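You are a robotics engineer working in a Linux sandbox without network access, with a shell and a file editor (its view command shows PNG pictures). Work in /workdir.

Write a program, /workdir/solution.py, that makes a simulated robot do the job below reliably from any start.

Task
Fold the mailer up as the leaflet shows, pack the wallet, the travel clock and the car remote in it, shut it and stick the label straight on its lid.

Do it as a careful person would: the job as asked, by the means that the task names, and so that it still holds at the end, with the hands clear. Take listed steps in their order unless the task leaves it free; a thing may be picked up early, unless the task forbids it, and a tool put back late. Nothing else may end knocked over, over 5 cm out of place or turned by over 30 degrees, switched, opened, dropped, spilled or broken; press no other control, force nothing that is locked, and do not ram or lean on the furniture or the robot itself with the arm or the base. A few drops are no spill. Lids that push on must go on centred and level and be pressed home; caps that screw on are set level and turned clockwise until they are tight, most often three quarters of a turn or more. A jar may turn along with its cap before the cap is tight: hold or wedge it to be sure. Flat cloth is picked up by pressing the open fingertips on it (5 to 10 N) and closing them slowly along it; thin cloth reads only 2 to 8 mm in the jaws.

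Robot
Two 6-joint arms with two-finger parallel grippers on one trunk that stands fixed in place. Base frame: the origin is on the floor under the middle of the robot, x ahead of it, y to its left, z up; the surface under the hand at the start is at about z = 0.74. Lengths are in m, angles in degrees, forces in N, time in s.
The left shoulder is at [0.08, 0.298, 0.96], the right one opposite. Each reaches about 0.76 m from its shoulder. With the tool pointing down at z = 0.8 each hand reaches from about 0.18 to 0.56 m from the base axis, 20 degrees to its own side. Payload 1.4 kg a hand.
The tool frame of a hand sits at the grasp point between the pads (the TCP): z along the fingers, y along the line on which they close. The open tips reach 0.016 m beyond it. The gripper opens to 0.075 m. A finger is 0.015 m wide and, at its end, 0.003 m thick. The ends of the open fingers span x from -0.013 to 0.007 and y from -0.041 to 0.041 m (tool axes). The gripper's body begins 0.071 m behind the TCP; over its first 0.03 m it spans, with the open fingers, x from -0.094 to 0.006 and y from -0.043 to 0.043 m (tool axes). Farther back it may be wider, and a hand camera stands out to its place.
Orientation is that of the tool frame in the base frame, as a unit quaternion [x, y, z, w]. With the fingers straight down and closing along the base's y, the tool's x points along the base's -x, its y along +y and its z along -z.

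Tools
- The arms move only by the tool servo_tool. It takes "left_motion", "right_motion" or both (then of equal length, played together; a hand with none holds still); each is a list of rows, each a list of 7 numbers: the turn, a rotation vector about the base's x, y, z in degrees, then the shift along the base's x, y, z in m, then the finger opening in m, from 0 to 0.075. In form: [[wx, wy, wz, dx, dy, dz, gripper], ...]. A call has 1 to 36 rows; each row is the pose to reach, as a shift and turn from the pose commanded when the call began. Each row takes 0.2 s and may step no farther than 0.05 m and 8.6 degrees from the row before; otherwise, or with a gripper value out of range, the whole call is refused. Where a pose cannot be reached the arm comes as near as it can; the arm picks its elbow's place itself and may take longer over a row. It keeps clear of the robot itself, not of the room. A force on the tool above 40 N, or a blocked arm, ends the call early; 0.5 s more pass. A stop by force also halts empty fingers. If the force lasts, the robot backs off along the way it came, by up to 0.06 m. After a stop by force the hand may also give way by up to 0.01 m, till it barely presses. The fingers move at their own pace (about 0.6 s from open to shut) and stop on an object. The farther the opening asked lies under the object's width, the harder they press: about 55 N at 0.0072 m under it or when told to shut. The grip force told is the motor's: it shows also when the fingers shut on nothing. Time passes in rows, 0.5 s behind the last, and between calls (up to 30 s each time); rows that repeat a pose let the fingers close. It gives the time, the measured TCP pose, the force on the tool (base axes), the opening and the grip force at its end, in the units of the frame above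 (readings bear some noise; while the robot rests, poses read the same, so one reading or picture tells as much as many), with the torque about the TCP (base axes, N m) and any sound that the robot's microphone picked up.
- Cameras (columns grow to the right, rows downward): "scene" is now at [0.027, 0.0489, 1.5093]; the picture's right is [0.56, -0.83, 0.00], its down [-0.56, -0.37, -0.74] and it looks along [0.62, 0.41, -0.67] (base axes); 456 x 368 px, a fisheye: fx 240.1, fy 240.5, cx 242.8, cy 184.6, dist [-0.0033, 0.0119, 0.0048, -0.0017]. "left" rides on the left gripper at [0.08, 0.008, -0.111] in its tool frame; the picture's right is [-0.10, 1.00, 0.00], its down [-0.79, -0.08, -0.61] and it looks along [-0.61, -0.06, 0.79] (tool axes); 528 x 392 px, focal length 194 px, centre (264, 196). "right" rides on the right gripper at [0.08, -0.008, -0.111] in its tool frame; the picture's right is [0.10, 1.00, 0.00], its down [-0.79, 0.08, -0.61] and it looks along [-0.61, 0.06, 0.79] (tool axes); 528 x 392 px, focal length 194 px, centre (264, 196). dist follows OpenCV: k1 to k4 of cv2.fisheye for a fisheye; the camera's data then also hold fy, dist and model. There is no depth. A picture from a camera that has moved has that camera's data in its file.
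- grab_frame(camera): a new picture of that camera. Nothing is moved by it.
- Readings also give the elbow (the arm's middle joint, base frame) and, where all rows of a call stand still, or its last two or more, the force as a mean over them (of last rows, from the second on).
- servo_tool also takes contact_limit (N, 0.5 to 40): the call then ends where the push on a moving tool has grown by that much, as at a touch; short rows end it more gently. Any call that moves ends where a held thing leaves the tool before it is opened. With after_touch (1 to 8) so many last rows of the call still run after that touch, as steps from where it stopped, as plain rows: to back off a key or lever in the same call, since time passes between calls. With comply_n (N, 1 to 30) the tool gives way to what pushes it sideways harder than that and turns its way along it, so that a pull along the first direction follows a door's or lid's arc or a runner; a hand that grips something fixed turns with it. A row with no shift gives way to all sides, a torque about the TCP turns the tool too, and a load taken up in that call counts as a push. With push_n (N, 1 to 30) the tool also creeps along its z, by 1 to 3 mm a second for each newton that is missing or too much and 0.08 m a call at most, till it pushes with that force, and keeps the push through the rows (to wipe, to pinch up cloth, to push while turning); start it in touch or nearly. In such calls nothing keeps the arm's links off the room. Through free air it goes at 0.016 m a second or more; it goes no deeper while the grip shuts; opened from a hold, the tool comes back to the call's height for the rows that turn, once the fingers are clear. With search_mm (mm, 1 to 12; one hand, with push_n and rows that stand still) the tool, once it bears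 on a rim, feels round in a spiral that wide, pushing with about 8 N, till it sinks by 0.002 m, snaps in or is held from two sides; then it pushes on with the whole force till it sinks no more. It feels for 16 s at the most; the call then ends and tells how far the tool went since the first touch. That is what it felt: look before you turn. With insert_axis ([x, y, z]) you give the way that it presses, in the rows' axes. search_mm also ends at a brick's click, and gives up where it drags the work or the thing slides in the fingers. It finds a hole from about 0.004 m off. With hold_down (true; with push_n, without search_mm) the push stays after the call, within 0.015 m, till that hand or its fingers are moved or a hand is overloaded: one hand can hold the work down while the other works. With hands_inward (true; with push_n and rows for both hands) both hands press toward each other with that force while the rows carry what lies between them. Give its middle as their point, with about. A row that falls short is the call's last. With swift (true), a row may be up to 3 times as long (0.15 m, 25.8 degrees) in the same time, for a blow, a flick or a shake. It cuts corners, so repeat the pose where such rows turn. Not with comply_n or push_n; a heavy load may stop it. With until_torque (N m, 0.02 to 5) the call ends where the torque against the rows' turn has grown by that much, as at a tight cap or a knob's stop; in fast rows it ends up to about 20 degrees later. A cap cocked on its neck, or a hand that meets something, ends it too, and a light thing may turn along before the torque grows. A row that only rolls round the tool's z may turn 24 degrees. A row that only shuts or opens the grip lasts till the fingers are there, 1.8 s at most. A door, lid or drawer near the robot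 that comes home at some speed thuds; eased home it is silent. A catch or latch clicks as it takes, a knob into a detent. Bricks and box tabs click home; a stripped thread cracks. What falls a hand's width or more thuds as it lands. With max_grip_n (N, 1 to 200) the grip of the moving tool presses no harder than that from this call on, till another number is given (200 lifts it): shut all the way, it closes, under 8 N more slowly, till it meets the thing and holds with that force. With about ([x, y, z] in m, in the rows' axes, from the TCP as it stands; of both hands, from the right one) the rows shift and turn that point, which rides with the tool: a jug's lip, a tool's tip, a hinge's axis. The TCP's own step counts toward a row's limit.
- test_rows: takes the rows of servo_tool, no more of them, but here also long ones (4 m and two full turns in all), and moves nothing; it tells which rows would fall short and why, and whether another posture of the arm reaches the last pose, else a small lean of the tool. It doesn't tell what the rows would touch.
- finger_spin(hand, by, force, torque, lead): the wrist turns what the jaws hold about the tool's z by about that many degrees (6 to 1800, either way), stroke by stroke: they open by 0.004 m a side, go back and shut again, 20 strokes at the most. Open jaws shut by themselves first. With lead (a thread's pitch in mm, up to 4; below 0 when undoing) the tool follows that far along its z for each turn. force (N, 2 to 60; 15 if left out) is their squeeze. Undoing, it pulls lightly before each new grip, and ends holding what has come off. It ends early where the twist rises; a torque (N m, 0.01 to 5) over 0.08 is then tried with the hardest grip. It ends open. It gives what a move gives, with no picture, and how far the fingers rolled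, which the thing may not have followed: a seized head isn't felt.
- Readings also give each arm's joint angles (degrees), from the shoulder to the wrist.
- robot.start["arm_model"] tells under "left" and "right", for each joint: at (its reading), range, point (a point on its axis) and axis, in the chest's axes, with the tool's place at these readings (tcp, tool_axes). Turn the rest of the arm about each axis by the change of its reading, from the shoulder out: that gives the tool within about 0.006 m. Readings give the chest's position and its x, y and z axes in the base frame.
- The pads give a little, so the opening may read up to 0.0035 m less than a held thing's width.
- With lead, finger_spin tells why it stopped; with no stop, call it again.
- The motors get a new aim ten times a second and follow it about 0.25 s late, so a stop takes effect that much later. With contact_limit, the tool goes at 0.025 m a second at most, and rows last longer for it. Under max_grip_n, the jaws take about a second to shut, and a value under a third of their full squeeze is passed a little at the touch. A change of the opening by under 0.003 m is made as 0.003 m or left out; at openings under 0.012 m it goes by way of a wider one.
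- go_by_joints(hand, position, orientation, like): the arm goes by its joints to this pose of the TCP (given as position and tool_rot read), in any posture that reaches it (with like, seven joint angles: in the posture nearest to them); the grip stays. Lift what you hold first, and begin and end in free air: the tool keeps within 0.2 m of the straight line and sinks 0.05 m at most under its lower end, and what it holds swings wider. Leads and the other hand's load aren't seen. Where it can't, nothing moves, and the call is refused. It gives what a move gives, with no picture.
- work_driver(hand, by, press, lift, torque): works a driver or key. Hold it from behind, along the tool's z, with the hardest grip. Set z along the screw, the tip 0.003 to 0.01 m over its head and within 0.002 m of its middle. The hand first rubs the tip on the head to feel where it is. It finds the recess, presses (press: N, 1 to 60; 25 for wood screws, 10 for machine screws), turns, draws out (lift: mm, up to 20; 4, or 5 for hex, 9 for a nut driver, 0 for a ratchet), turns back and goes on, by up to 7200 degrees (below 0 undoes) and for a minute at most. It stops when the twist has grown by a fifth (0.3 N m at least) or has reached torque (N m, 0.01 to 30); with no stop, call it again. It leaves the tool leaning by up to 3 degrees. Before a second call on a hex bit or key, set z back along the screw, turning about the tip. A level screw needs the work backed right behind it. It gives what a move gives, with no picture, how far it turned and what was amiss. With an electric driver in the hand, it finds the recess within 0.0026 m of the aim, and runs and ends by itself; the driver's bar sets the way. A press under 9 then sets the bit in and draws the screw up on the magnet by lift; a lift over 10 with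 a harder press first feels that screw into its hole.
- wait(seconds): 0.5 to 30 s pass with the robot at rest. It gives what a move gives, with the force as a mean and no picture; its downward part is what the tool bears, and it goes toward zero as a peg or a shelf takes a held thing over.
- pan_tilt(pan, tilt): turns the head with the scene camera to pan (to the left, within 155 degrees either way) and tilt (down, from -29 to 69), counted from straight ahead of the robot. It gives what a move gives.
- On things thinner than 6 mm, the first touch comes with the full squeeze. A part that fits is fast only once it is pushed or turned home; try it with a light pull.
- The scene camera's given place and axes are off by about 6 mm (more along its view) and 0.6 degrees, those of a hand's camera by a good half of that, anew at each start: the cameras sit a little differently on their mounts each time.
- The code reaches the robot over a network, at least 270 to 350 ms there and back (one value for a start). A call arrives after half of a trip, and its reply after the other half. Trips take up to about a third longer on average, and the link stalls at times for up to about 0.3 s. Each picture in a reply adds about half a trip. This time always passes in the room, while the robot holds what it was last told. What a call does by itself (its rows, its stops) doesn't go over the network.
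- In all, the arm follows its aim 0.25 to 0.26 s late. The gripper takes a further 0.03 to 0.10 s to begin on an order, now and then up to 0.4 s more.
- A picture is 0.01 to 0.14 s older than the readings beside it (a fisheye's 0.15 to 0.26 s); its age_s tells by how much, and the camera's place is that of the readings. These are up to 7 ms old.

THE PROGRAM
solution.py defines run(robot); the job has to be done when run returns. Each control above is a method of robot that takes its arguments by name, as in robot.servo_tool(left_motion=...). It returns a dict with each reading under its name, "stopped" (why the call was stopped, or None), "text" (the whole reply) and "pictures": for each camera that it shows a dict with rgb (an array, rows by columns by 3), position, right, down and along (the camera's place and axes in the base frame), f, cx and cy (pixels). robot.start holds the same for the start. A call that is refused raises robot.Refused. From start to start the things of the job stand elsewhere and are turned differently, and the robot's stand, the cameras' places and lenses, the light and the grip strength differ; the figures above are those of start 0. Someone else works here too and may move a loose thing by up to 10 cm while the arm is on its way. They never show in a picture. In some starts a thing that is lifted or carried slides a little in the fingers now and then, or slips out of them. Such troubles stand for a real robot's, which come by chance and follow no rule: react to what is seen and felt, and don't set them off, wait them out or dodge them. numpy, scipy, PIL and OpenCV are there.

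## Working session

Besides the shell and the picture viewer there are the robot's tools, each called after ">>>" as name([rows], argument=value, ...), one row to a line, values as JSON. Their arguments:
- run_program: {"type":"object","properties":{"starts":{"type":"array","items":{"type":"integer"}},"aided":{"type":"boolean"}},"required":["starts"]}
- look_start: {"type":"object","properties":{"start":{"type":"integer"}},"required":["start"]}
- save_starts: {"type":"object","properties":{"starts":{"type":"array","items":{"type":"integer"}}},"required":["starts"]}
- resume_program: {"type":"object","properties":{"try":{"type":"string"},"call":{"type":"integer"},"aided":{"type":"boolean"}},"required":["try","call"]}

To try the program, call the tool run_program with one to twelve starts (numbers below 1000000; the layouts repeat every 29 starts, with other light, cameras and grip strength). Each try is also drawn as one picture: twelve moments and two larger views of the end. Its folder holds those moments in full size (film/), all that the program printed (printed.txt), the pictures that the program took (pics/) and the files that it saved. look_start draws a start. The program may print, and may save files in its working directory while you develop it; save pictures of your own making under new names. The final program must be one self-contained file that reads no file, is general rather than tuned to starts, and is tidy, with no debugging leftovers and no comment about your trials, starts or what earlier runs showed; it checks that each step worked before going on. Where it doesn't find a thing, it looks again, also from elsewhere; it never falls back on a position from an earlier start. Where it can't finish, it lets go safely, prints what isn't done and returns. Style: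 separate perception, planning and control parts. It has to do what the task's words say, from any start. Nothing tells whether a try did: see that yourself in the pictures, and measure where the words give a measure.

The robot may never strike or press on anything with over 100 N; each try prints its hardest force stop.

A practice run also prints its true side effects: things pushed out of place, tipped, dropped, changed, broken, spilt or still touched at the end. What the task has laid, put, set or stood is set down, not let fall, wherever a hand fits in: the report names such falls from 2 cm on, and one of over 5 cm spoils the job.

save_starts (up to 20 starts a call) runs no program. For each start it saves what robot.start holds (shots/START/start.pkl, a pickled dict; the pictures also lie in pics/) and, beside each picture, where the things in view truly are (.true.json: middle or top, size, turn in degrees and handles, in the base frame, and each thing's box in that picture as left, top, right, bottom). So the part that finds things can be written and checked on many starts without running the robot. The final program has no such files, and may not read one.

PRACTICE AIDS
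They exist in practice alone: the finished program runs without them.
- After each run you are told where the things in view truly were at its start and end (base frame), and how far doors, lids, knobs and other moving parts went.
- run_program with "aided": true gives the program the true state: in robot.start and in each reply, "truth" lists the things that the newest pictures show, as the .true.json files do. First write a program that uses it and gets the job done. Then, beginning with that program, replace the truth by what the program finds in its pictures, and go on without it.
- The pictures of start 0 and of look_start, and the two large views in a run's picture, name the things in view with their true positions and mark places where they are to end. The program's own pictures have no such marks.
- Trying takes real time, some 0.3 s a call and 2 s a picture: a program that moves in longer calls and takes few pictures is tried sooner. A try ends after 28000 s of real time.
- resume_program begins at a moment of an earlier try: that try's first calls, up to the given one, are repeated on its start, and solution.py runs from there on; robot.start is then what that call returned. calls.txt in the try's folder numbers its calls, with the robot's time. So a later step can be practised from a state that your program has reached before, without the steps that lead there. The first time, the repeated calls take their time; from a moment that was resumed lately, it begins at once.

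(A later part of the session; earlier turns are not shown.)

>>> run_program(starts=[129,130,131,132,133,134,135,136])

```text
start 129: the program ran to its end; ended at 1539 s after 512 calls; force stops 0; side effects: none; picture: runs/132_start129/film.png
truly, at the start (base frame, m): mailer middle [0.458, 0.052, 0.741], turned -88.0 degrees; wallet middle [0.491, 0.46, 0.748], turned -73.0 degrees; mailer inside top [0.462, 0.052, 0.743], turned -88.0 degrees; travel clock middle [0.695, 0.4, 0.748], turned -104.0 degrees; car remote middle [0.733, -0.082, 0.748], turned 8.0 degrees; label middle [0.496, -0.341, 0.815], turned -71.0 degrees; mailer left front ear middle [0.37, 0.165, 0.741], turned to -0.0 degrees (shut 90.0, open 0.0); mailer left inner wall middle [0.449, 0.262, 0.741], turned to -0.0 degrees (shut 90.0, open 0.0); mailer left wall top middle [0.45, 0.225, 0.741], turned to -0.0 degrees (shut 90.0, open 0.0); mailer left outer wall middle [0.452, 0.186, 0.741], turned to -0.0 degrees (shut 90.0, open 0.0); label feeder middle [0.541, -0.326, 0.777], turned -71.0 degrees; mailer front wall middle [0.374, 0.048, 0.741], turned to 0.0 degrees (shut 90.0, open 0.0); mailer left back ear middle [0.536, 0.172, 0.741], turned to 0.0 degrees (shut 90.0, open 0.0); mailer right inner wall middle [0.467, -0.159, 0.741], turned to -0.0 degrees (shut 90.0, open 0.0); mailer back wall middle [0.542, 0.055, 0.741], turned to -0.0 degrees (shut 90.0, open 0.0); mailer left lid wing middle [0.619, 0.172, 0.741], turned to 0.0 degrees (shut 90.0, open 0.0)
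truly, at the end (base frame, m): label middle [0.411, -0.007, 0.812], turned -86.0 degrees
truly, parts that move: mailer left front ear turns from 90 (shut) to 0 (open) degrees: -0 at the start, -12.9 to 152 on the way, 89.4 at the end; mailer left inner wall turns from 90 (shut) to 0 (open) degrees: -0 at the start, -0 to 134.2 on the way, 89.6 at the end; mailer left wall top turns from 90 (shut) to 0 (open) degrees: -0 at the start, -0 to 90.2 on the way, 89.8 at the end; mailer left outer wall turns from 90 (shut) to 0 (open) degrees: -0 at the start, -6.1 to 90.4 on the way, 89.6 at the end; mailer front wall turns from 90 (shut) to 0 (open) degrees: 0 at the start, 0 to 142.7 on the way, 89.3 at the end; mailer left back ear turns from 90 (shut) to 0 (open) degrees: 0 at the start, -1.3 to 147.4 on the way, 89.4 at the end; mailer right inner wall turns from 90 (shut) to 0 (open) degrees: -0 at the start, -0 to 128.4 on the way, 89.3 at the end; mailer back wall turns from 90 (shut) to 0 (open) degrees: -0 at the start, -0 to 92.2 on the way, 91.1 at the end
The mailer is packed and shut. Its label lies within 1 degrees of straight.

start 130: the program ran to its end; ended at 1461 s after 515 calls; force stops 0; side effects: none; picture: runs/132_start130/film.png
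truly, at the start (base frame, m): mailer middle [0.244, -0.047, 0.741], turned -95.0 degrees; wallet middle [0.433, 0.174, 0.748], turned 71.0 degrees; mailer inside top [0.248, -0.047, 0.743], turned -95.0 degrees; travel clock middle [0.518, 0.319, 0.748], turned -165.0 degrees; car remote middle [0.4, -0.296, 0.748], turned 11.0 degrees; label middle [0.518, -0.36, 0.815], turned -98.0 degrees; mailer right back ear middle [0.316, -0.171, 0.741], turned to 0.0 degrees (shut 90.0, open 0.0); mailer right lid wing middle [0.399, -0.175, 0.741], turned to 0.0 degrees (shut 90.0, open 0.0); mailer right outer wall middle [0.232, -0.18, 0.741], turned to -0.0 degrees (shut 90.0, open 0.0); mailer right wall top middle [0.228, -0.219, 0.741], turned to -0.0 degrees (shut 90.0, open 0.0); mailer back wall middle [0.329, -0.055, 0.741], turned to -0.0 degrees (shut 90.0, open 0.0); mailer lid middle [0.411, -0.063, 0.741], turned to -0.0 degrees (shut 90.0, open 0.0); mailer right inner wall middle [0.224, -0.257, 0.741], turned to -0.0 degrees (shut 90.0, open 0.0); mailer tuck flap middle [0.49, -0.07, 0.741], turned to -0.0 degrees (shut 90.0, open 0.0); mailer front wall middle [0.16, -0.039, 0.741], turned to -0.0 degrees (shut 90.0, open 0.0); mailer left lid wing middle [0.421, 0.05, 0.741], turned to 0.0 degrees (shut 90.0, open 0.0)
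truly, at the end (base frame, m): label middle [0.417, -0.005, 0.812], turned -86.0 degrees
truly, parts that move: mailer right back ear turns from 90 (shut) to 0 (open) degrees: 0 at the start, -5.4 to 156.2 on the way, 89.4 at the end; mailer right lid wing turns from 90 (shut) to 0 (open) degrees: 0 at the start, 0 to 155.4 on the way, 89.2 at the end; mailer right outer wall turns from 90 (shut) to 0 (open) degrees: -0 at the start, -0.5 to 90.3 on the way, 89.6 at the end; mailer right wall top turns from 90 (shut) to 0 (open) degrees: -0 at the start, -0.4 to 90 on the way, 89.6 at the end; mailer back wall turns from 90 (shut) to 0 (open) degrees: -0 at the start, -0 to 91.1 on the way, 91.1 at the end; mailer lid turns from 90 (shut) to 0 (open) degrees: -0 at the start, -1.4 to 91.5 on the way, 91.4 at the end; mailer right inner wall turns from 90 (shut) to 0 (open) degrees: -0 at the start, -0 to 128.3 on the way, 89.8 at the end; mailer tuck flap turns from 90 (shut) to 0 (open) degrees: -0 at the start, -1.4 to 145.1 on the way, 88.3 at the end
Interrupted: stopped in row 9 (right hand): the held thing left the tool; the commanded pose is now the measured one.
The mailer is packed and shut. Its label lies within 1 degrees of straight.

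start 131: the program ran to its end; ended at 685 s after 249 calls; force stops 0; side effects: none; picture: runs/132_start131/film.png
truly, at the start (base frame, m): mailer middle [0.346, 0.007, 0.741], turned -93.0 degrees; wallet middle [0.241, 0.212, 0.748], turned -102.0 degrees; mailer inside top [0.35, 0.007, 0.743], turned -93.0 degrees; travel clock middle [0.315, 0.443, 0.748], turned -124.0 degrees; car remote middle [0.22, -0.339, 0.748], turned 77.0 degrees; label middle [0.51, -0.266, 0.815], turned -85.0 degrees; mailer left wall top middle [0.355, 0.179, 0.741], turned to -0.0 degrees (shut 90.0, open 0.0); mailer right outer wall middle [0.34, -0.127, 0.741], turned to -0.0 degrees (shut 90.0, open 0.0); mailer right wall top middle [0.338, -0.166, 0.741], turned to -0.0 degrees (shut 90.0, open 0.0); mailer left inner wall middle [0.357, 0.217, 0.741], turned to -0.0 degrees (shut 90.0, open 0.0); mailer left outer wall middle [0.353, 0.141, 0.741], turned to -0.0 degrees (shut 90.0, open 0.0); mailer right front ear middle [0.258, -0.105, 0.741], turned to -0.0 degrees (shut 90.0, open 0.0); mailer right inner wall middle [0.336, -0.204, 0.741], turned to -0.0 degrees (shut 90.0, open 0.0); mailer left front ear middle [0.269, 0.127, 0.741], turned to -0.0 degrees (shut 90.0, open 0.0); mailer left back ear middle [0.435, 0.119, 0.741], turned to 0.0 degrees (shut 90.0, open 0.0); mailer right back ear middle [0.423, -0.114, 0.741], turned to 0.0 degrees (shut 90.0, open 0.0)
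truly, at the end (base frame, m): mailer middle [0.432, 0.079, 0.767], turned -72.0 degrees; wallet middle [0.445, 0.378, 0.748], turned 161.0 degrees; mailer inside top [0.436, 0.081, 0.766], turned -72.0 degrees; travel clock middle [0.315, 0.443, 0.748], turned -124.0 degrees; car remote middle [0.375, -0.371, 0.748], turned 137.0 degrees; label middle [0.51, -0.266, 0.815], turned -85.0 degrees; mailer left inner wall middle [0.384, 0.269, 0.791], turned to 56.0 degrees (shut 90.0, open 0.0); mailer left front ear middle [0.336, 0.171, 0.817], turned to 0.0 degrees (shut 90.0, open 0.0); mailer left outer wall middle [0.391, 0.207, 0.766], turned to -1.7 degrees (shut 90.0, open 0.0)
truly, parts that move: mailer left wall top turns from 90 (shut) to 0 (open) degrees: -0 at the start, -0 to 14.3 on the way, 2.6 at the end; mailer right outer wall turns from 90 (shut) to 0 (open) degrees: -0 at the start, -6.4 to 4.1 on the way, -1.2 at the end; mailer right wall top turns from 90 (shut) to 0 (open) degrees: -0 at the start, -4.9 to 14.8 on the way, 1.4 at the end; mailer left inner wall turns from 90 (shut) to 0 (open) degrees: -0 at the start, -0 to 90.2 on the way, 56 at the end; mailer left outer wall turns from 90 (shut) to 0 (open) degrees: -0 at the start, -5.1 to 4.3 on the way, -1.7 at the end; mailer right front ear turns from 90 (shut) to 0 (open) degrees: -0 at the start, -0 to -0 on the way, 0 at the end; mailer right inner wall turns from 90 (shut) to 0 (open) degrees: -0 at the start, -0 to 92.7 on the way, 59.3 at the end; mailer left front ear turns from 90 (shut) to 0 (open) degrees: -0 at the start, -0 to -0 on the way, 0 at the end
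Interrupted: the blank does not get to its place.
Giving up: the mailer is not to be made out. Not done: break the long creases, raise the long walls, build the right side, build the left side, pack the remote, pack the clock, pack the wallet, fold the wings, shut the lid, lay the label on the lid, press the label on, see that the lid is shut and the label straight.

start 132: the program ran to its end; ended at 1553 s after 521 calls; force stops 0; side effects: none; picture: runs/132_start132/film.png
truly, at the start (base frame, m): mailer middle [0.413, 0.092, 0.741], turned -86.0 degrees; wallet middle [0.632, 0.444, 0.748], turned 55.0 degrees; mailer inside top [0.417, 0.092, 0.743], turned -86.0 degrees; travel clock middle [0.524, 0.363, 0.748], turned -49.0 degrees; car remote middle [0.751, -0.089, 0.748], turned 118.0 degrees; label middle [0.551, -0.307, 0.815], turned -91.0 degrees; mailer right front ear middle [0.338, -0.03, 0.741], turned to -0.0 degrees (shut 90.0, open 0.0); mailer front wall middle [0.329, 0.086, 0.741], turned to -0.0 degrees (shut 90.0, open 0.0); mailer right outer wall middle [0.422, -0.042, 0.741], turned to -0.0 degrees (shut 90.0, open 0.0); mailer right wall top middle [0.425, -0.081, 0.741], turned to -0.0 degrees (shut 90.0, open 0.0); mailer right inner wall middle [0.427, -0.119, 0.741], turned to -0.0 degrees (shut 90.0, open 0.0); mailer right back ear middle [0.503, -0.019, 0.741], turned to 0.0 degrees (shut 90.0, open 0.0); mailer left front ear middle [0.322, 0.202, 0.741], turned to -0.0 degrees (shut 90.0, open 0.0); mailer back wall middle [0.497, 0.098, 0.741], turned to -0.0 degrees (shut 90.0, open 0.0); mailer left inner wall middle [0.398, 0.302, 0.741], turned to -0.0 degrees (shut 90.0, open 0.0); mailer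 left outer wall middle [0.403, 0.225, 0.741], turned to -0.0 degrees (shut 90.0, open 0.0)
truly, at the end (base frame, m): label middle [0.414, -0.007, 0.812], turned -88.0 degrees
truly, parts that move: mailer right front ear turns from 90 (shut) to 0 (open) degrees: -0 at the start, -12.8 to 154.2 on the way, 89.4 at the end; mailer front wall turns from 90 (shut) to 0 (open) degrees: -0 at the start, -0 to 142.6 on the way, 89.3 at the end; mailer right outer wall turns from 90 (shut) to 0 (open) degrees: -0 at the start, -4.2 to 90.4 on the way, 89.6 at the end; mailer right wall top turns from 90 (shut) to 0 (open) degrees: -0 at the start, -0.6 to 90.1 on the way, 89.7 at the end; mailer right inner wall turns from 90 (shut) to 0 (open) degrees: -0 at the start, -0 to 127.3 on the way, 89.7 at the end; mailer right back ear turns from 90 (shut) to 0 (open) degrees: 0 at the start, -5.3 to 157.7 on the way, 89.4 at the end; mailer left front ear turns from 90 (shut) to 0 (open) degrees: -0 at the start, -12.8 to 149.9 on the way, 89.4 at the end; mailer back wall turns from 90 (shut) to 0 (open) degrees: -0 at the start, -0 to 91.1 on the way, 91.1 at the end
The mailer is packed and shut. Its label lies within 2 degrees of straight.

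start 133: the program ran to its end; ended at 1501 s after 519 calls; force stops 0; side effects: none; picture: runs/132_start133/film.png
truly, at the start (base frame, m): mailer middle [0.296, 0.027, 0.741], turned -88.0 degrees; wallet middle [0.482, 0.279, 0.748], turned 39.0 degrees; mailer inside top [0.3, 0.028, 0.743], turned -88.0 degrees; travel clock middle [0.337, 0.454, 0.748], turned 133.0 degrees; car remote middle [0.379, -0.31, 0.748], turned -167.0 degrees; label middle [0.537, -0.186, 0.815], turned -105.0 degrees; mailer right outer wall middle [0.301, -0.106, 0.741], turned to -0.0 degrees (shut 90.0, open 0.0); mailer right wall top middle [0.303, -0.145, 0.741], turned to -0.0 degrees (shut 90.0, open 0.0); mailer right back ear middle [0.383, -0.086, 0.741], turned to 0.0 degrees (shut 90.0, open 0.0); mailer right inner wall middle [0.304, -0.183, 0.741], turned to -0.0 degrees (shut 90.0, open 0.0); mailer right front ear middle [0.218, -0.092, 0.741], turned to -0.0 degrees (shut 90.0, open 0.0); mailer right lid wing middle [0.466, -0.079, 0.741], turned to 0.0 degrees (shut 90.0, open 0.0); mailer back wall middle [0.381, 0.031, 0.741], turned to -0.0 degrees (shut 90.0, open 0.0); mailer front wall middle [0.212, 0.024, 0.741], turned to -0.0 degrees (shut 90.0, open 0.0); mailer left outer wall middle [0.291, 0.161, 0.741], turned to -0.0 degrees (shut 90.0, open 0.0); mailer left wall top middle [0.289, 0.2, 0.741], turned to -0.0 degrees (shut 90.0, open 0.0)
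truly, at the end (base frame, m): label middle [0.435, -0.004, 0.812], turned -86.0 degrees
truly, parts that move: mailer right outer wall turns from 90 (shut) to 0 (open) degrees: -0 at the start, -0.1 to 90.3 on the way, 89.6 at the end; mailer right wall top turns from 90 (shut) to 0 (open) degrees: -0 at the start, -0.7 to 90.2 on the way, 89.8 at the end; mailer right back ear turns from 90 (shut) to 0 (open) degrees: 0 at the start, -5.2 to 155.9 on the way, 89.4 at the end; mailer right inner wall turns from 90 (shut) to 0 (open) degrees: -0 at the start, -0 to 127.8 on the way, 89.6 at the end; mailer right front ear turns from 90 (shut) to 0 (open) degrees: -0 at the start, -12 to 153.6 on the way, 89.4 at the end; mailer right lid wing turns from 90 (shut) to 0 (open) degrees: 0 at the start, 0 to 153.5 on the way, 89.2 at the end; mailer back wall turns from 90 (shut) to 0 (open) degrees: -0 at the start, -0 to 91 on the way, 91 at the end; mailer front wall turns from 90 (shut) to 0 (open) degrees: -0 at the start, -0 to 142.2 on the way, 89.3 at the end
Interrupted: stopped in row 8 (right hand): the held thing left the tool; the commanded pose is now the measured one.
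The mailer is packed and shut. Its label lies within 1 degrees of straight.

start 134: the program ran to its end; ended at 1722 s after 587 calls; force stops 0; side effects: none; picture: runs/132_start134/film.png
truly, at the start (base frame, m): mailer middle [0.213, 0.167, 0.741], turned -82.0 degrees; wallet middle [0.336, 0.557, 0.748], turned -147.0 degrees; mailer inside top [0.217, 0.167, 0.743], turned -82.0 degrees; travel clock middle [0.358, 0.433, 0.748], turned 148.0 degrees; car remote middle [0.237, -0.195, 0.748], turned 115.0 degrees; label middle [0.378, -0.28, 0.815], turned -89.0 degrees; label feeder middle [0.426, -0.28, 0.777], turned -89.0 degrees; mailer left inner wall middle [0.183, 0.375, 0.741], turned to -0.0 degrees (shut 90.0, open 0.0); mailer left back ear middle [0.279, 0.294, 0.741], turned to 0.0 degrees (shut 90.0, open 0.0); mailer left wall top middle [0.189, 0.338, 0.741], turned to -0.0 degrees (shut 90.0, open 0.0); mailer left lid wing middle [0.362, 0.302, 0.741], turned to 0.0 degrees (shut 90.0, open 0.0); mailer left outer wall middle [0.194, 0.299, 0.741], turned to -0.0 degrees (shut 90.0, open 0.0); mailer back wall middle [0.297, 0.178, 0.741], turned to -0.0 degrees (shut 90.0, open 0.0); mailer lid middle [0.379, 0.19, 0.741], turned to -0.0 degrees (shut 90.0, open 0.0); mailer right inner wall middle [0.243, -0.042, 0.741], turned to -0.0 degrees (shut 90.0, open 0.0); mailer tuck flap middle [0.457, 0.201, 0.741], turned to -0.0 degrees (shut 90.0, open 0.0)
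truly, at the end (base frame, m): label middle [0.42, -0.028, 0.812], turned -87.0 degrees; label feeder middle [0.426, -0.28, 0.777], turned -89.0 degrees
truly, parts that move: mailer left inner wall turns from 90 (shut) to 0 (open) degrees: -0 at the start, -0 to 134.9 on the way, 89.6 at the end; mailer left back ear turns from 90 (shut) to 0 (open) degrees: 0 at the start, -1.3 to 151.3 on the way, 89.4 at the end; mailer left wall top turns from 90 (shut) to 0 (open) degrees: -0 at the start, -0 to 90.3 on the way, 89.8 at the end; mailer left lid wing turns from 90 (shut) to 0 (open) degrees: 0 at the start, -0.9 to 157.8 on the way, 89.2 at the end; mailer left outer wall turns from 90 (shut) to 0 (open) degrees: -0 at the start, -0.1 to 90.4 on the way, 89.6 at the end; mailer back wall turns from 90 (shut) to 0 (open) degrees: -0 at the start, -0 to 91.1 on the way, 91.1 at the end; mailer lid turns from 90 (shut) to 0 (open) degrees: -0 at the start, -1.5 to 91.5 on the way, 91.4 at the end; mailer right inner wall turns from 90 (shut) to 0 (open) degrees: -0 at the start, -0 to 127.5 on the way, 89.5 at the end
The mailer is packed and shut. Its label lies within 1 degrees of straight.

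start 135: the program ran to its end; ended at 1502 s after 507 calls; force stops 0; side effects: none; picture: runs/132_start135/film.png
truly, at the start (base frame, m): mailer middle [0.383, 0.046, 0.741], turned -81.0 degrees; wallet middle [0.546, 0.337, 0.748], turned -153.0 degrees; mailer inside top [0.387, 0.047, 0.743], turned -81.0 degrees; travel clock middle [0.509, 0.454, 0.748], turned 123.0 degrees; car remote middle [0.536, -0.138, 0.748], turned -5.0 degrees; label middle [0.394, -0.334, 0.815], turned -87.0 degrees; mailer left inner wall middle [0.351, 0.255, 0.741], turned to -0.0 degrees (shut 90.0, open 0.0); mailer left wall top middle [0.357, 0.217, 0.741], turned to -0.0 degrees (shut 90.0, open 0.0); mailer left outer wall middle [0.363, 0.179, 0.741], turned to -0.0 degrees (shut 90.0, open 0.0); mailer left front ear middle [0.284, 0.149, 0.741], turned to -0.0 degrees (shut 90.0, open 0.0); mailer left back ear middle [0.448, 0.174, 0.741], turned to 0.0 degrees (shut 90.0, open 0.0); label feeder middle [0.442, -0.331, 0.777], turned -87.0 degrees; mailer front wall middle [0.3, 0.033, 0.741], turned to 0.0 degrees (shut 90.0, open 0.0); mailer left lid wing middle [0.531, 0.183, 0.741], turned to 0.0 degrees (shut 90.0, open 0.0); mailer back wall middle [0.467, 0.059, 0.741], turned to -0.0 degrees (shut 90.0, open 0.0); mailer lid middle [0.549, 0.072, 0.741], turned to -0.0 degrees (shut 90.0, open 0.0)
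truly, at the end (base frame, m): label middle [0.426, 0.017, 0.812], turned -86.0 degrees; label feeder middle [0.442, -0.331, 0.777], turned -87.0 degrees
truly, parts that move: mailer left inner wall turns from 90 (shut) to 0 (open) degrees: -0 at the start, -0 to 133.6 on the way, 89.5 at the end; mailer left wall top turns from 90 (shut) to 0 (open) degrees: -0 at the start, -0 to 90.3 on the way, 89.9 at the end; mailer left outer wall turns from 90 (shut) to 0 (open) degrees: -0 at the start, -1.2 to 90.4 on the way, 89.6 at the end; mailer left front ear turns from 90 (shut) to 0 (open) degrees: -0 at the start, -11.3 to 161.2 on the way, 89.4 at the end; mailer left back ear turns from 90 (shut) to 0 (open) degrees: 0 at the start, -1.3 to 148.3 on the way, 89.4 at the end; mailer front wall turns from 90 (shut) to 0 (open) degrees: 0 at the start, 0 to 141.9 on the way, 89.3 at the end; mailer left lid wing turns from 90 (shut) to 0 (open) degrees: 0 at the start, -0.8 to 156.2 on the way, 89.2 at the end; mailer back wall turns from 90 (shut) to 0 (open) degrees: -0 at the start, -0 to 91.1 on the way, 91.1 at the end
The mailer is packed and shut. Its label lies within 1 degrees of straight.

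start 136: the program ran to its end; ended at 1511 s after 511 calls; force stops 0; side effects: none; picture: runs/132_start136/film.png
truly, at the start (base frame, m): mailer middle [0.433, 0.172, 0.741], turned -84.0 degrees; wallet middle [0.554, 0.394, 0.748], turned -3.0 degrees; mailer inside top [0.437, 0.172, 0.743], turned -84.0 degrees; travel clock middle [0.628, 0.58, 0.748], turned -27.0 degrees; car remote middle [0.375, -0.128, 0.748], turned -120.0 degrees; label middle [0.564, -0.142, 0.815], turned -106.0 degrees; mailer left inner wall middle [0.411, 0.382, 0.741], turned to -0.0 degrees (shut 90.0, open 0.0); mailer left wall top middle [0.415, 0.344, 0.741], turned to -0.0 degrees (shut 90.0, open 0.0); mailer left front ear middle [0.338, 0.279, 0.741], turned to -0.0 degrees (shut 90.0, open 0.0); mailer left outer wall middle [0.419, 0.305, 0.741], turned to -0.0 degrees (shut 90.0, open 0.0); label feeder middle [0.61, -0.156, 0.777], turned -106.0 degrees; mailer right inner wall middle [0.454, -0.038, 0.741], turned to -0.0 degrees (shut 90.0, open 0.0)
truly, at the end (base frame, m): label middle [0.424, -0.005, 0.812], turned -86.0 degrees
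truly, parts that move: mailer left inner wall turns from 90 (shut) to 0 (open) degrees: -0 at the start, -0 to 134 on the way, 89.9 at the end; mailer left wall top turns from 90 (shut) to 0 (open) degrees: -0 at the start, -0 to 89.9 on the way, 89.6 at the end; mailer left front ear turns from 90 (shut) to 0 (open) degrees: -0 at the start, -11.6 to 137.5 on the way, 89.4 at the end; mailer left outer wall turns from 90 (shut) to 0 (open) degrees: -0 at the start, -1 to 90.4 on the way, 89.6 at the end; mailer right inner wall turns from 90 (shut) to 0 (open) degrees: -0 at the start, -0 to 125.6 on the way, 89.8 at the end; mailer right outer wall turns from 90 (shut) to 0 (open) degrees: -0 at the start, -0.7 to 90.3 on the way, 89.6 at the end; mailer right front ear turns from 90 (shut) to 0 (open) degrees: -0 at the start, -11.6 to 153.2 on the way, 89.4 at the end; mailer right wall top turns from 90 (shut) to 0 (open) degrees: -0 at the start, -0.8 to 90.1 on the way, 89.7 at the end
The mailer is packed and shut. Its label lies within 1 degrees of straight.
```

```bash
cd /workdir; cat runs/132_start131/printed.txt; cat runs/132_start131/calls.txt | awk '{printf "%s:%s:%s  ", $1,$2,$4} END {print ""}'; ls runs/132_start131/pics | grep png | tr '\n' ' '; ls src dev; wc -l src/*
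```

```text
Interrupted: the blank does not get to its place.
Giving up: the mailer is not to be made out. Not done: break the long creases, raise the long walls, build the right side, build the left side, pack the remote, pack the clock, pack the wallet, fold the wings, shut the lid, lay the label on the lid, press the label on, see that the lid is shut and the label straight.
1:0.9:go_by_joints  2:1.9:go_by_joints  3:6.1:servo_tool  4:10.2:servo_tool  5:11.7:pan_tilt  6:13.0:wait  7:13.3:grab_frame  8:14.3:grab_frame  9:15.0:grab_frame  10:21.2:servo_tool  11:21.5:grab_frame  12:22.0:grab_frame  13:25.1:servo_tool  14:25.5:grab_frame  15:26.0:grab_frame  16:33.1:servo_tool  17:33.4:grab_frame  18:33.8:grab_frame  19:36.9:servo_tool  20:37.2:grab_frame  21:37.7:grab_frame  22:40.8:servo_tool  23:41.2:grab_frame  24:41.7:grab_frame  25:44.8:servo_tool  26:45.1:grab_frame  27:45.6:grab_frame  28:51.9:servo_tool  29:52.3:grab_frame  30:52.8:grab_frame  31:55.7:servo_tool  32:56.0:grab_frame  33:56.6:grab_frame  34:62.6:servo_tool  35:69.1:servo_tool  36:69.4:grab_frame  37:69.9:grab_frame  38:72.7:servo_tool  39:73.0:grab_frame  40:73.6:grab_frame  41:77.0:servo_tool  42:77.3:grab_frame  43:77.9:grab_frame  44:81.1:servo_tool  45:81.4:grab_frame  46:81.9:grab_frame  47:85.1:servo_tool  48:85.4:grab_frame  49:85.8:grab_frame  50:93.6:servo_tool  51:93.9:grab_frame  52:94.5:grab_frame  53:98.3:servo_tool  54:98.7:grab_frame  55:99.2:grab_frame  56:103.7:servo_tool  57:104.0:grab_frame  58:104.5:grab_frame  59:111.0:servo_tool  60:111.3:grab_frame  61:112.0:grab_frame  62:121.3:grab_frame  63:122.6:grab_frame  64:128.8:servo_tool  65:129.1:grab_frame  66:135.6:servo_tool  67:140.2:servo_tool  68:140.5:grab_frame  69:144.1:servo_tool  70:144.5:grab_frame  71:149.7:servo_tool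  72:151.3:servo_tool  73:155.7:servo_tool  74:159.9:servo_tool  75:163.3:servo_tool  76:163.8:grab_frame  77:164.4:grab_frame  78:168.8:servo_tool  79:169.0:grab_frame  80:174.0:servo_tool  81:177.7:servo_tool  82:181.6:servo_tool  83:181.9:grab_frame  84:187.3:servo_tool  85:187.6:grab_frame  86:194.0:servo_tool  87:197.7:servo_tool  88:198.0:grab_frame  89:202.3:servo_tool  90:202.6:grab_frame  91:207.7:servo_tool  92:209.4:servo_tool  93:215.6:servo_tool  94:219.8:servo_tool  95:223.5:servo_tool  96:223.9:grab_frame  97:228.7:servo_tool  98:233.1:servo_tool  99:238.6:servo_tool  100:242.2:servo_tool  101:246.1:servo_tool  102:246.4:grab_frame  103:246.9:grab_frame  104:247.3:grab_frame  105:252.4:servo_tool  106:257.4:servo_tool  107:257.7:grab_frame  108:262.7:servo_tool  109:268.0:servo_tool  110:268.4:grab_frame  111:268.9:grab_frame  112:269.3:grab_frame  113:273.4:servo_tool  114:276.8:servo_tool  115:280.3:servo_tool  116:288.4:servo_tool  117:295.8:servo_tool  118:299.0:servo_tool  119:302.8:servo_tool  120:307.1:servo_tool  121:307.4:grab_frame  122:307.9:grab_frame  123:308.4:grab_frame  124:312.7:servo_tool  125:316.2:servo_tool  126:319.4:servo_tool  127:327.5:servo_tool  128:334.9:servo_tool  129:338.1:servo_tool  130:342.3:servo_tool  131:346.0:servo_tool  132:346.4:grab_frame  133:346.9:grab_frame  134:347.4:grab_frame  135:352.3:servo_tool  136:357.4:servo_tool  137:357.8:grab_frame  138:362.7:servo_tool  139:368.0:servo_tool  140:368.4:grab_frame  141:368.8:grab_frame  142:369.3:grab_frame  143:372.8:servo_tool  144:376.0:servo_tool  145:381.9:servo_tool  146:386.0:servo_tool  147:390.0:servo_tool  148:398.2:servo_tool  149:399.5:servo_tool  150:403.5:servo_tool  151:407.8:servo_tool  152:410.2:servo_tool  153:415.6:servo_tool  154:419.2:servo_tool  155:419.6:grab_frame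  156:420.0:grab_frame  157:420.5:grab_frame  158:426.4:servo_tool  159:426.7:grab_frame  160:427.2:grab_frame  161:427.7:grab_frame  162:429.6:servo_tool  163:433.2:servo_tool  164:438.7:servo_tool  165:444.1:servo_tool  166:449.6:servo_tool  167:457.8:servo_tool  168:459.1:servo_tool  169:464.5:servo_tool  170:469.8:servo_tool  171:472.3:servo_tool  172:477.7:servo_tool  173:481.3:servo_tool  174:481.6:grab_frame  175:482.1:grab_frame  176:482.5:grab_frame  177:484.4:servo_tool  178:487.8:servo_tool  179:493.6:servo_tool  180:495.3:servo_tool  181:500.8:servo_tool  182:506.3:servo_tool  183:514.6:servo_tool  184:515.8:servo_tool  185:521.4:servo_tool  186:526.9:servo_tool  187:529.3:servo_tool  188:534.9:servo_tool  189:538.5:servo_tool  190:538.8:grab_frame  191:539.3:grab_frame  192:539.8:grab_frame  193:541.8:servo_tool  194:545.3:servo_tool  195:550.9:servo_tool  196:554.4:servo_tool  197:556.9:servo_tool  198:562.3:servo_tool  199:565.9:servo_tool  200:566.2:grab_frame  201:566.7:grab_frame  202:567.1:grab_frame  203:569.1:servo_tool  204:572.5:servo_tool  205:578.0:servo_tool  206:579.7:servo_tool  207:582.1:servo_tool  208:587.6:servo_tool  209:591.2:servo_tool  210:591.5:grab_frame  211:592.0:grab_frame  212:592.5:grab_frame  213:594.4:servo_tool  214:597.8:servo_tool  215:603.2:servo_tool  216:604.9:servo_tool  217:607.3:servo_tool  218:612.7:servo_tool  219:616.4:servo_tool  220:616.8:grab_frame  221:617.2:grab_frame  222:617.7:grab_frame  223:619.6:servo_tool  224:623.0:servo_tool  225:628.3:servo_tool  226:629.4:servo_tool  227:631.8:servo_tool  228:637.2:servo_tool  229:640.9:servo_tool  230:641.2:grab_frame  231:641.8:grab_frame  232:642.2:grab_frame  233:646.1:servo_tool  234:650.0:servo_tool  235:650.3:grab_frame  236:650.7:grab_frame  237:651.2:grab_frame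  238:657.1:servo_tool  239:661.6:servo_tool  240:661.9:grab_frame  241:662.4:grab_frame  242:662.8:grab_frame  243:668.7:servo_tool  244:673.2:servo_tool  245:673.5:grab_frame  246:674.0:grab_frame  247:674.5:grab_frame  248:680.5:servo_tool  249:684.9:servo_tool  
000_left.png 000_right.png 000_scene.png 009_scene.png 010_scene.png 011_scene.png 014_scene.png 015_right.png 017_scene.png 018_right.png 021_scene.png 022_right.png 024_scene.png 025_right.png 027_scene.png 028_right.png 030_scene.png 031_right.png 034_scene.png 035_right.png 037_scene.png 038_right.png 043_scene.png 044_left.png 046_scene.png 047_left.png 049_scene.png 050_left.png 052_scene.png 053_left.png 055_scene.png 056_left.png 059_scene.png 060_left.png 062_scene.png 063_left.png 065_scene.png 066_left.png 069_scene.png 070_scene.png 071_scene.png 072_scene.png 074_right.png 079_scene.png 081_right.png 089_scene.png 090_scene.png 092_left.png 097_scene.png 099_left.png 103_scene.png 105_left.png 113_scene.png 120_scene.png 121_right.png 122_left.png 125_scene.png 128_scene.png 129_right.png 130_left.png 141_scene.png 142_right.png 143_left.png 154_scene.png 155_right.png 156_left.png 159_scene.png 162_scene.png 163_right.png 164_left.png 179_scene.png 180_right.png 181_left.png 183_scene.png 184_right.png 185_left.png 200_scene.png 201_right.png 202_left.png 217_scene.png 218_right.png 219_left.png 227_scene.png 228_right.png 229_left.png 237_scene.png 238_right.png 239_left.png 247_scene.png 248_right.png 249_left.png 257_scene.png 258_right.png 259_left.png 262_scene.png 263_right.png 264_left.png 267_scene.png 268_right.png 269_left.png 272_scene.png 273_right.png 274_left.png dev:
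__pycache__
c1.py
c2.py
c3.py
c4.py
cal96.pkl
calls.py
clear.py
close.pkl
d1.py
d2.py
devrun.py
dry.py
ear.py
ed.py
ends.py
flatfit.py
geo.py
harness.py
i1.py
i2.py
i3.py
i4.py
i5.py
i6.py
i7.py
i8.py
items.pkl
items.py
k1.py
k2.py
kin.py
l1.py
l2.py
l3.py
l4.py
l5.py
ld.py
lib0.py
lib1.py
lib2.py
lib3.py
lib4.py
lib5.py
lib6.py
lim.py
looks.py
m1.txt
m2.txt
mk.sh
mock.py
multi.py
n1.py
n2.py
n3.py
n4.py
opt.py
out.sh
p1.py
p2.py
p3.py
p4.pkl
p4.py
p4b.pkl
packed.py
places.py
pp.py
q99.py
r.sh
r1.py
res.sh
s066.py
s_left.py
same.py
scan.py
seq.py
sheet.py
show.py
strip.py
t1.py
t10.py
t11.py
t12.py
t13.py
t14.py
t15.py
t16.py
t17.py
t18.py
t19.py
t2.py
t20.py
t21.py
t22.py
t23.py
t24.py
t25.py
t3.py
t4.py
t5.py
t6.py
t7.py
t8.py
t9.py
u1.py
u2.py
u3.py
u4.py
u5.py
u6.py
u7.py
util.py
view.py
worlds
wrap.py
x_peel.py
x_trunk.py

src:
1_model.py
2_perception.py
3_planning.py
4_control.py
5_job.py
   346 src/1_model.py
   479 src/2_perception.py
   825 src/3_planning.py
   250 src/4_control.py
   540 src/5_job.py
  2440 total
```

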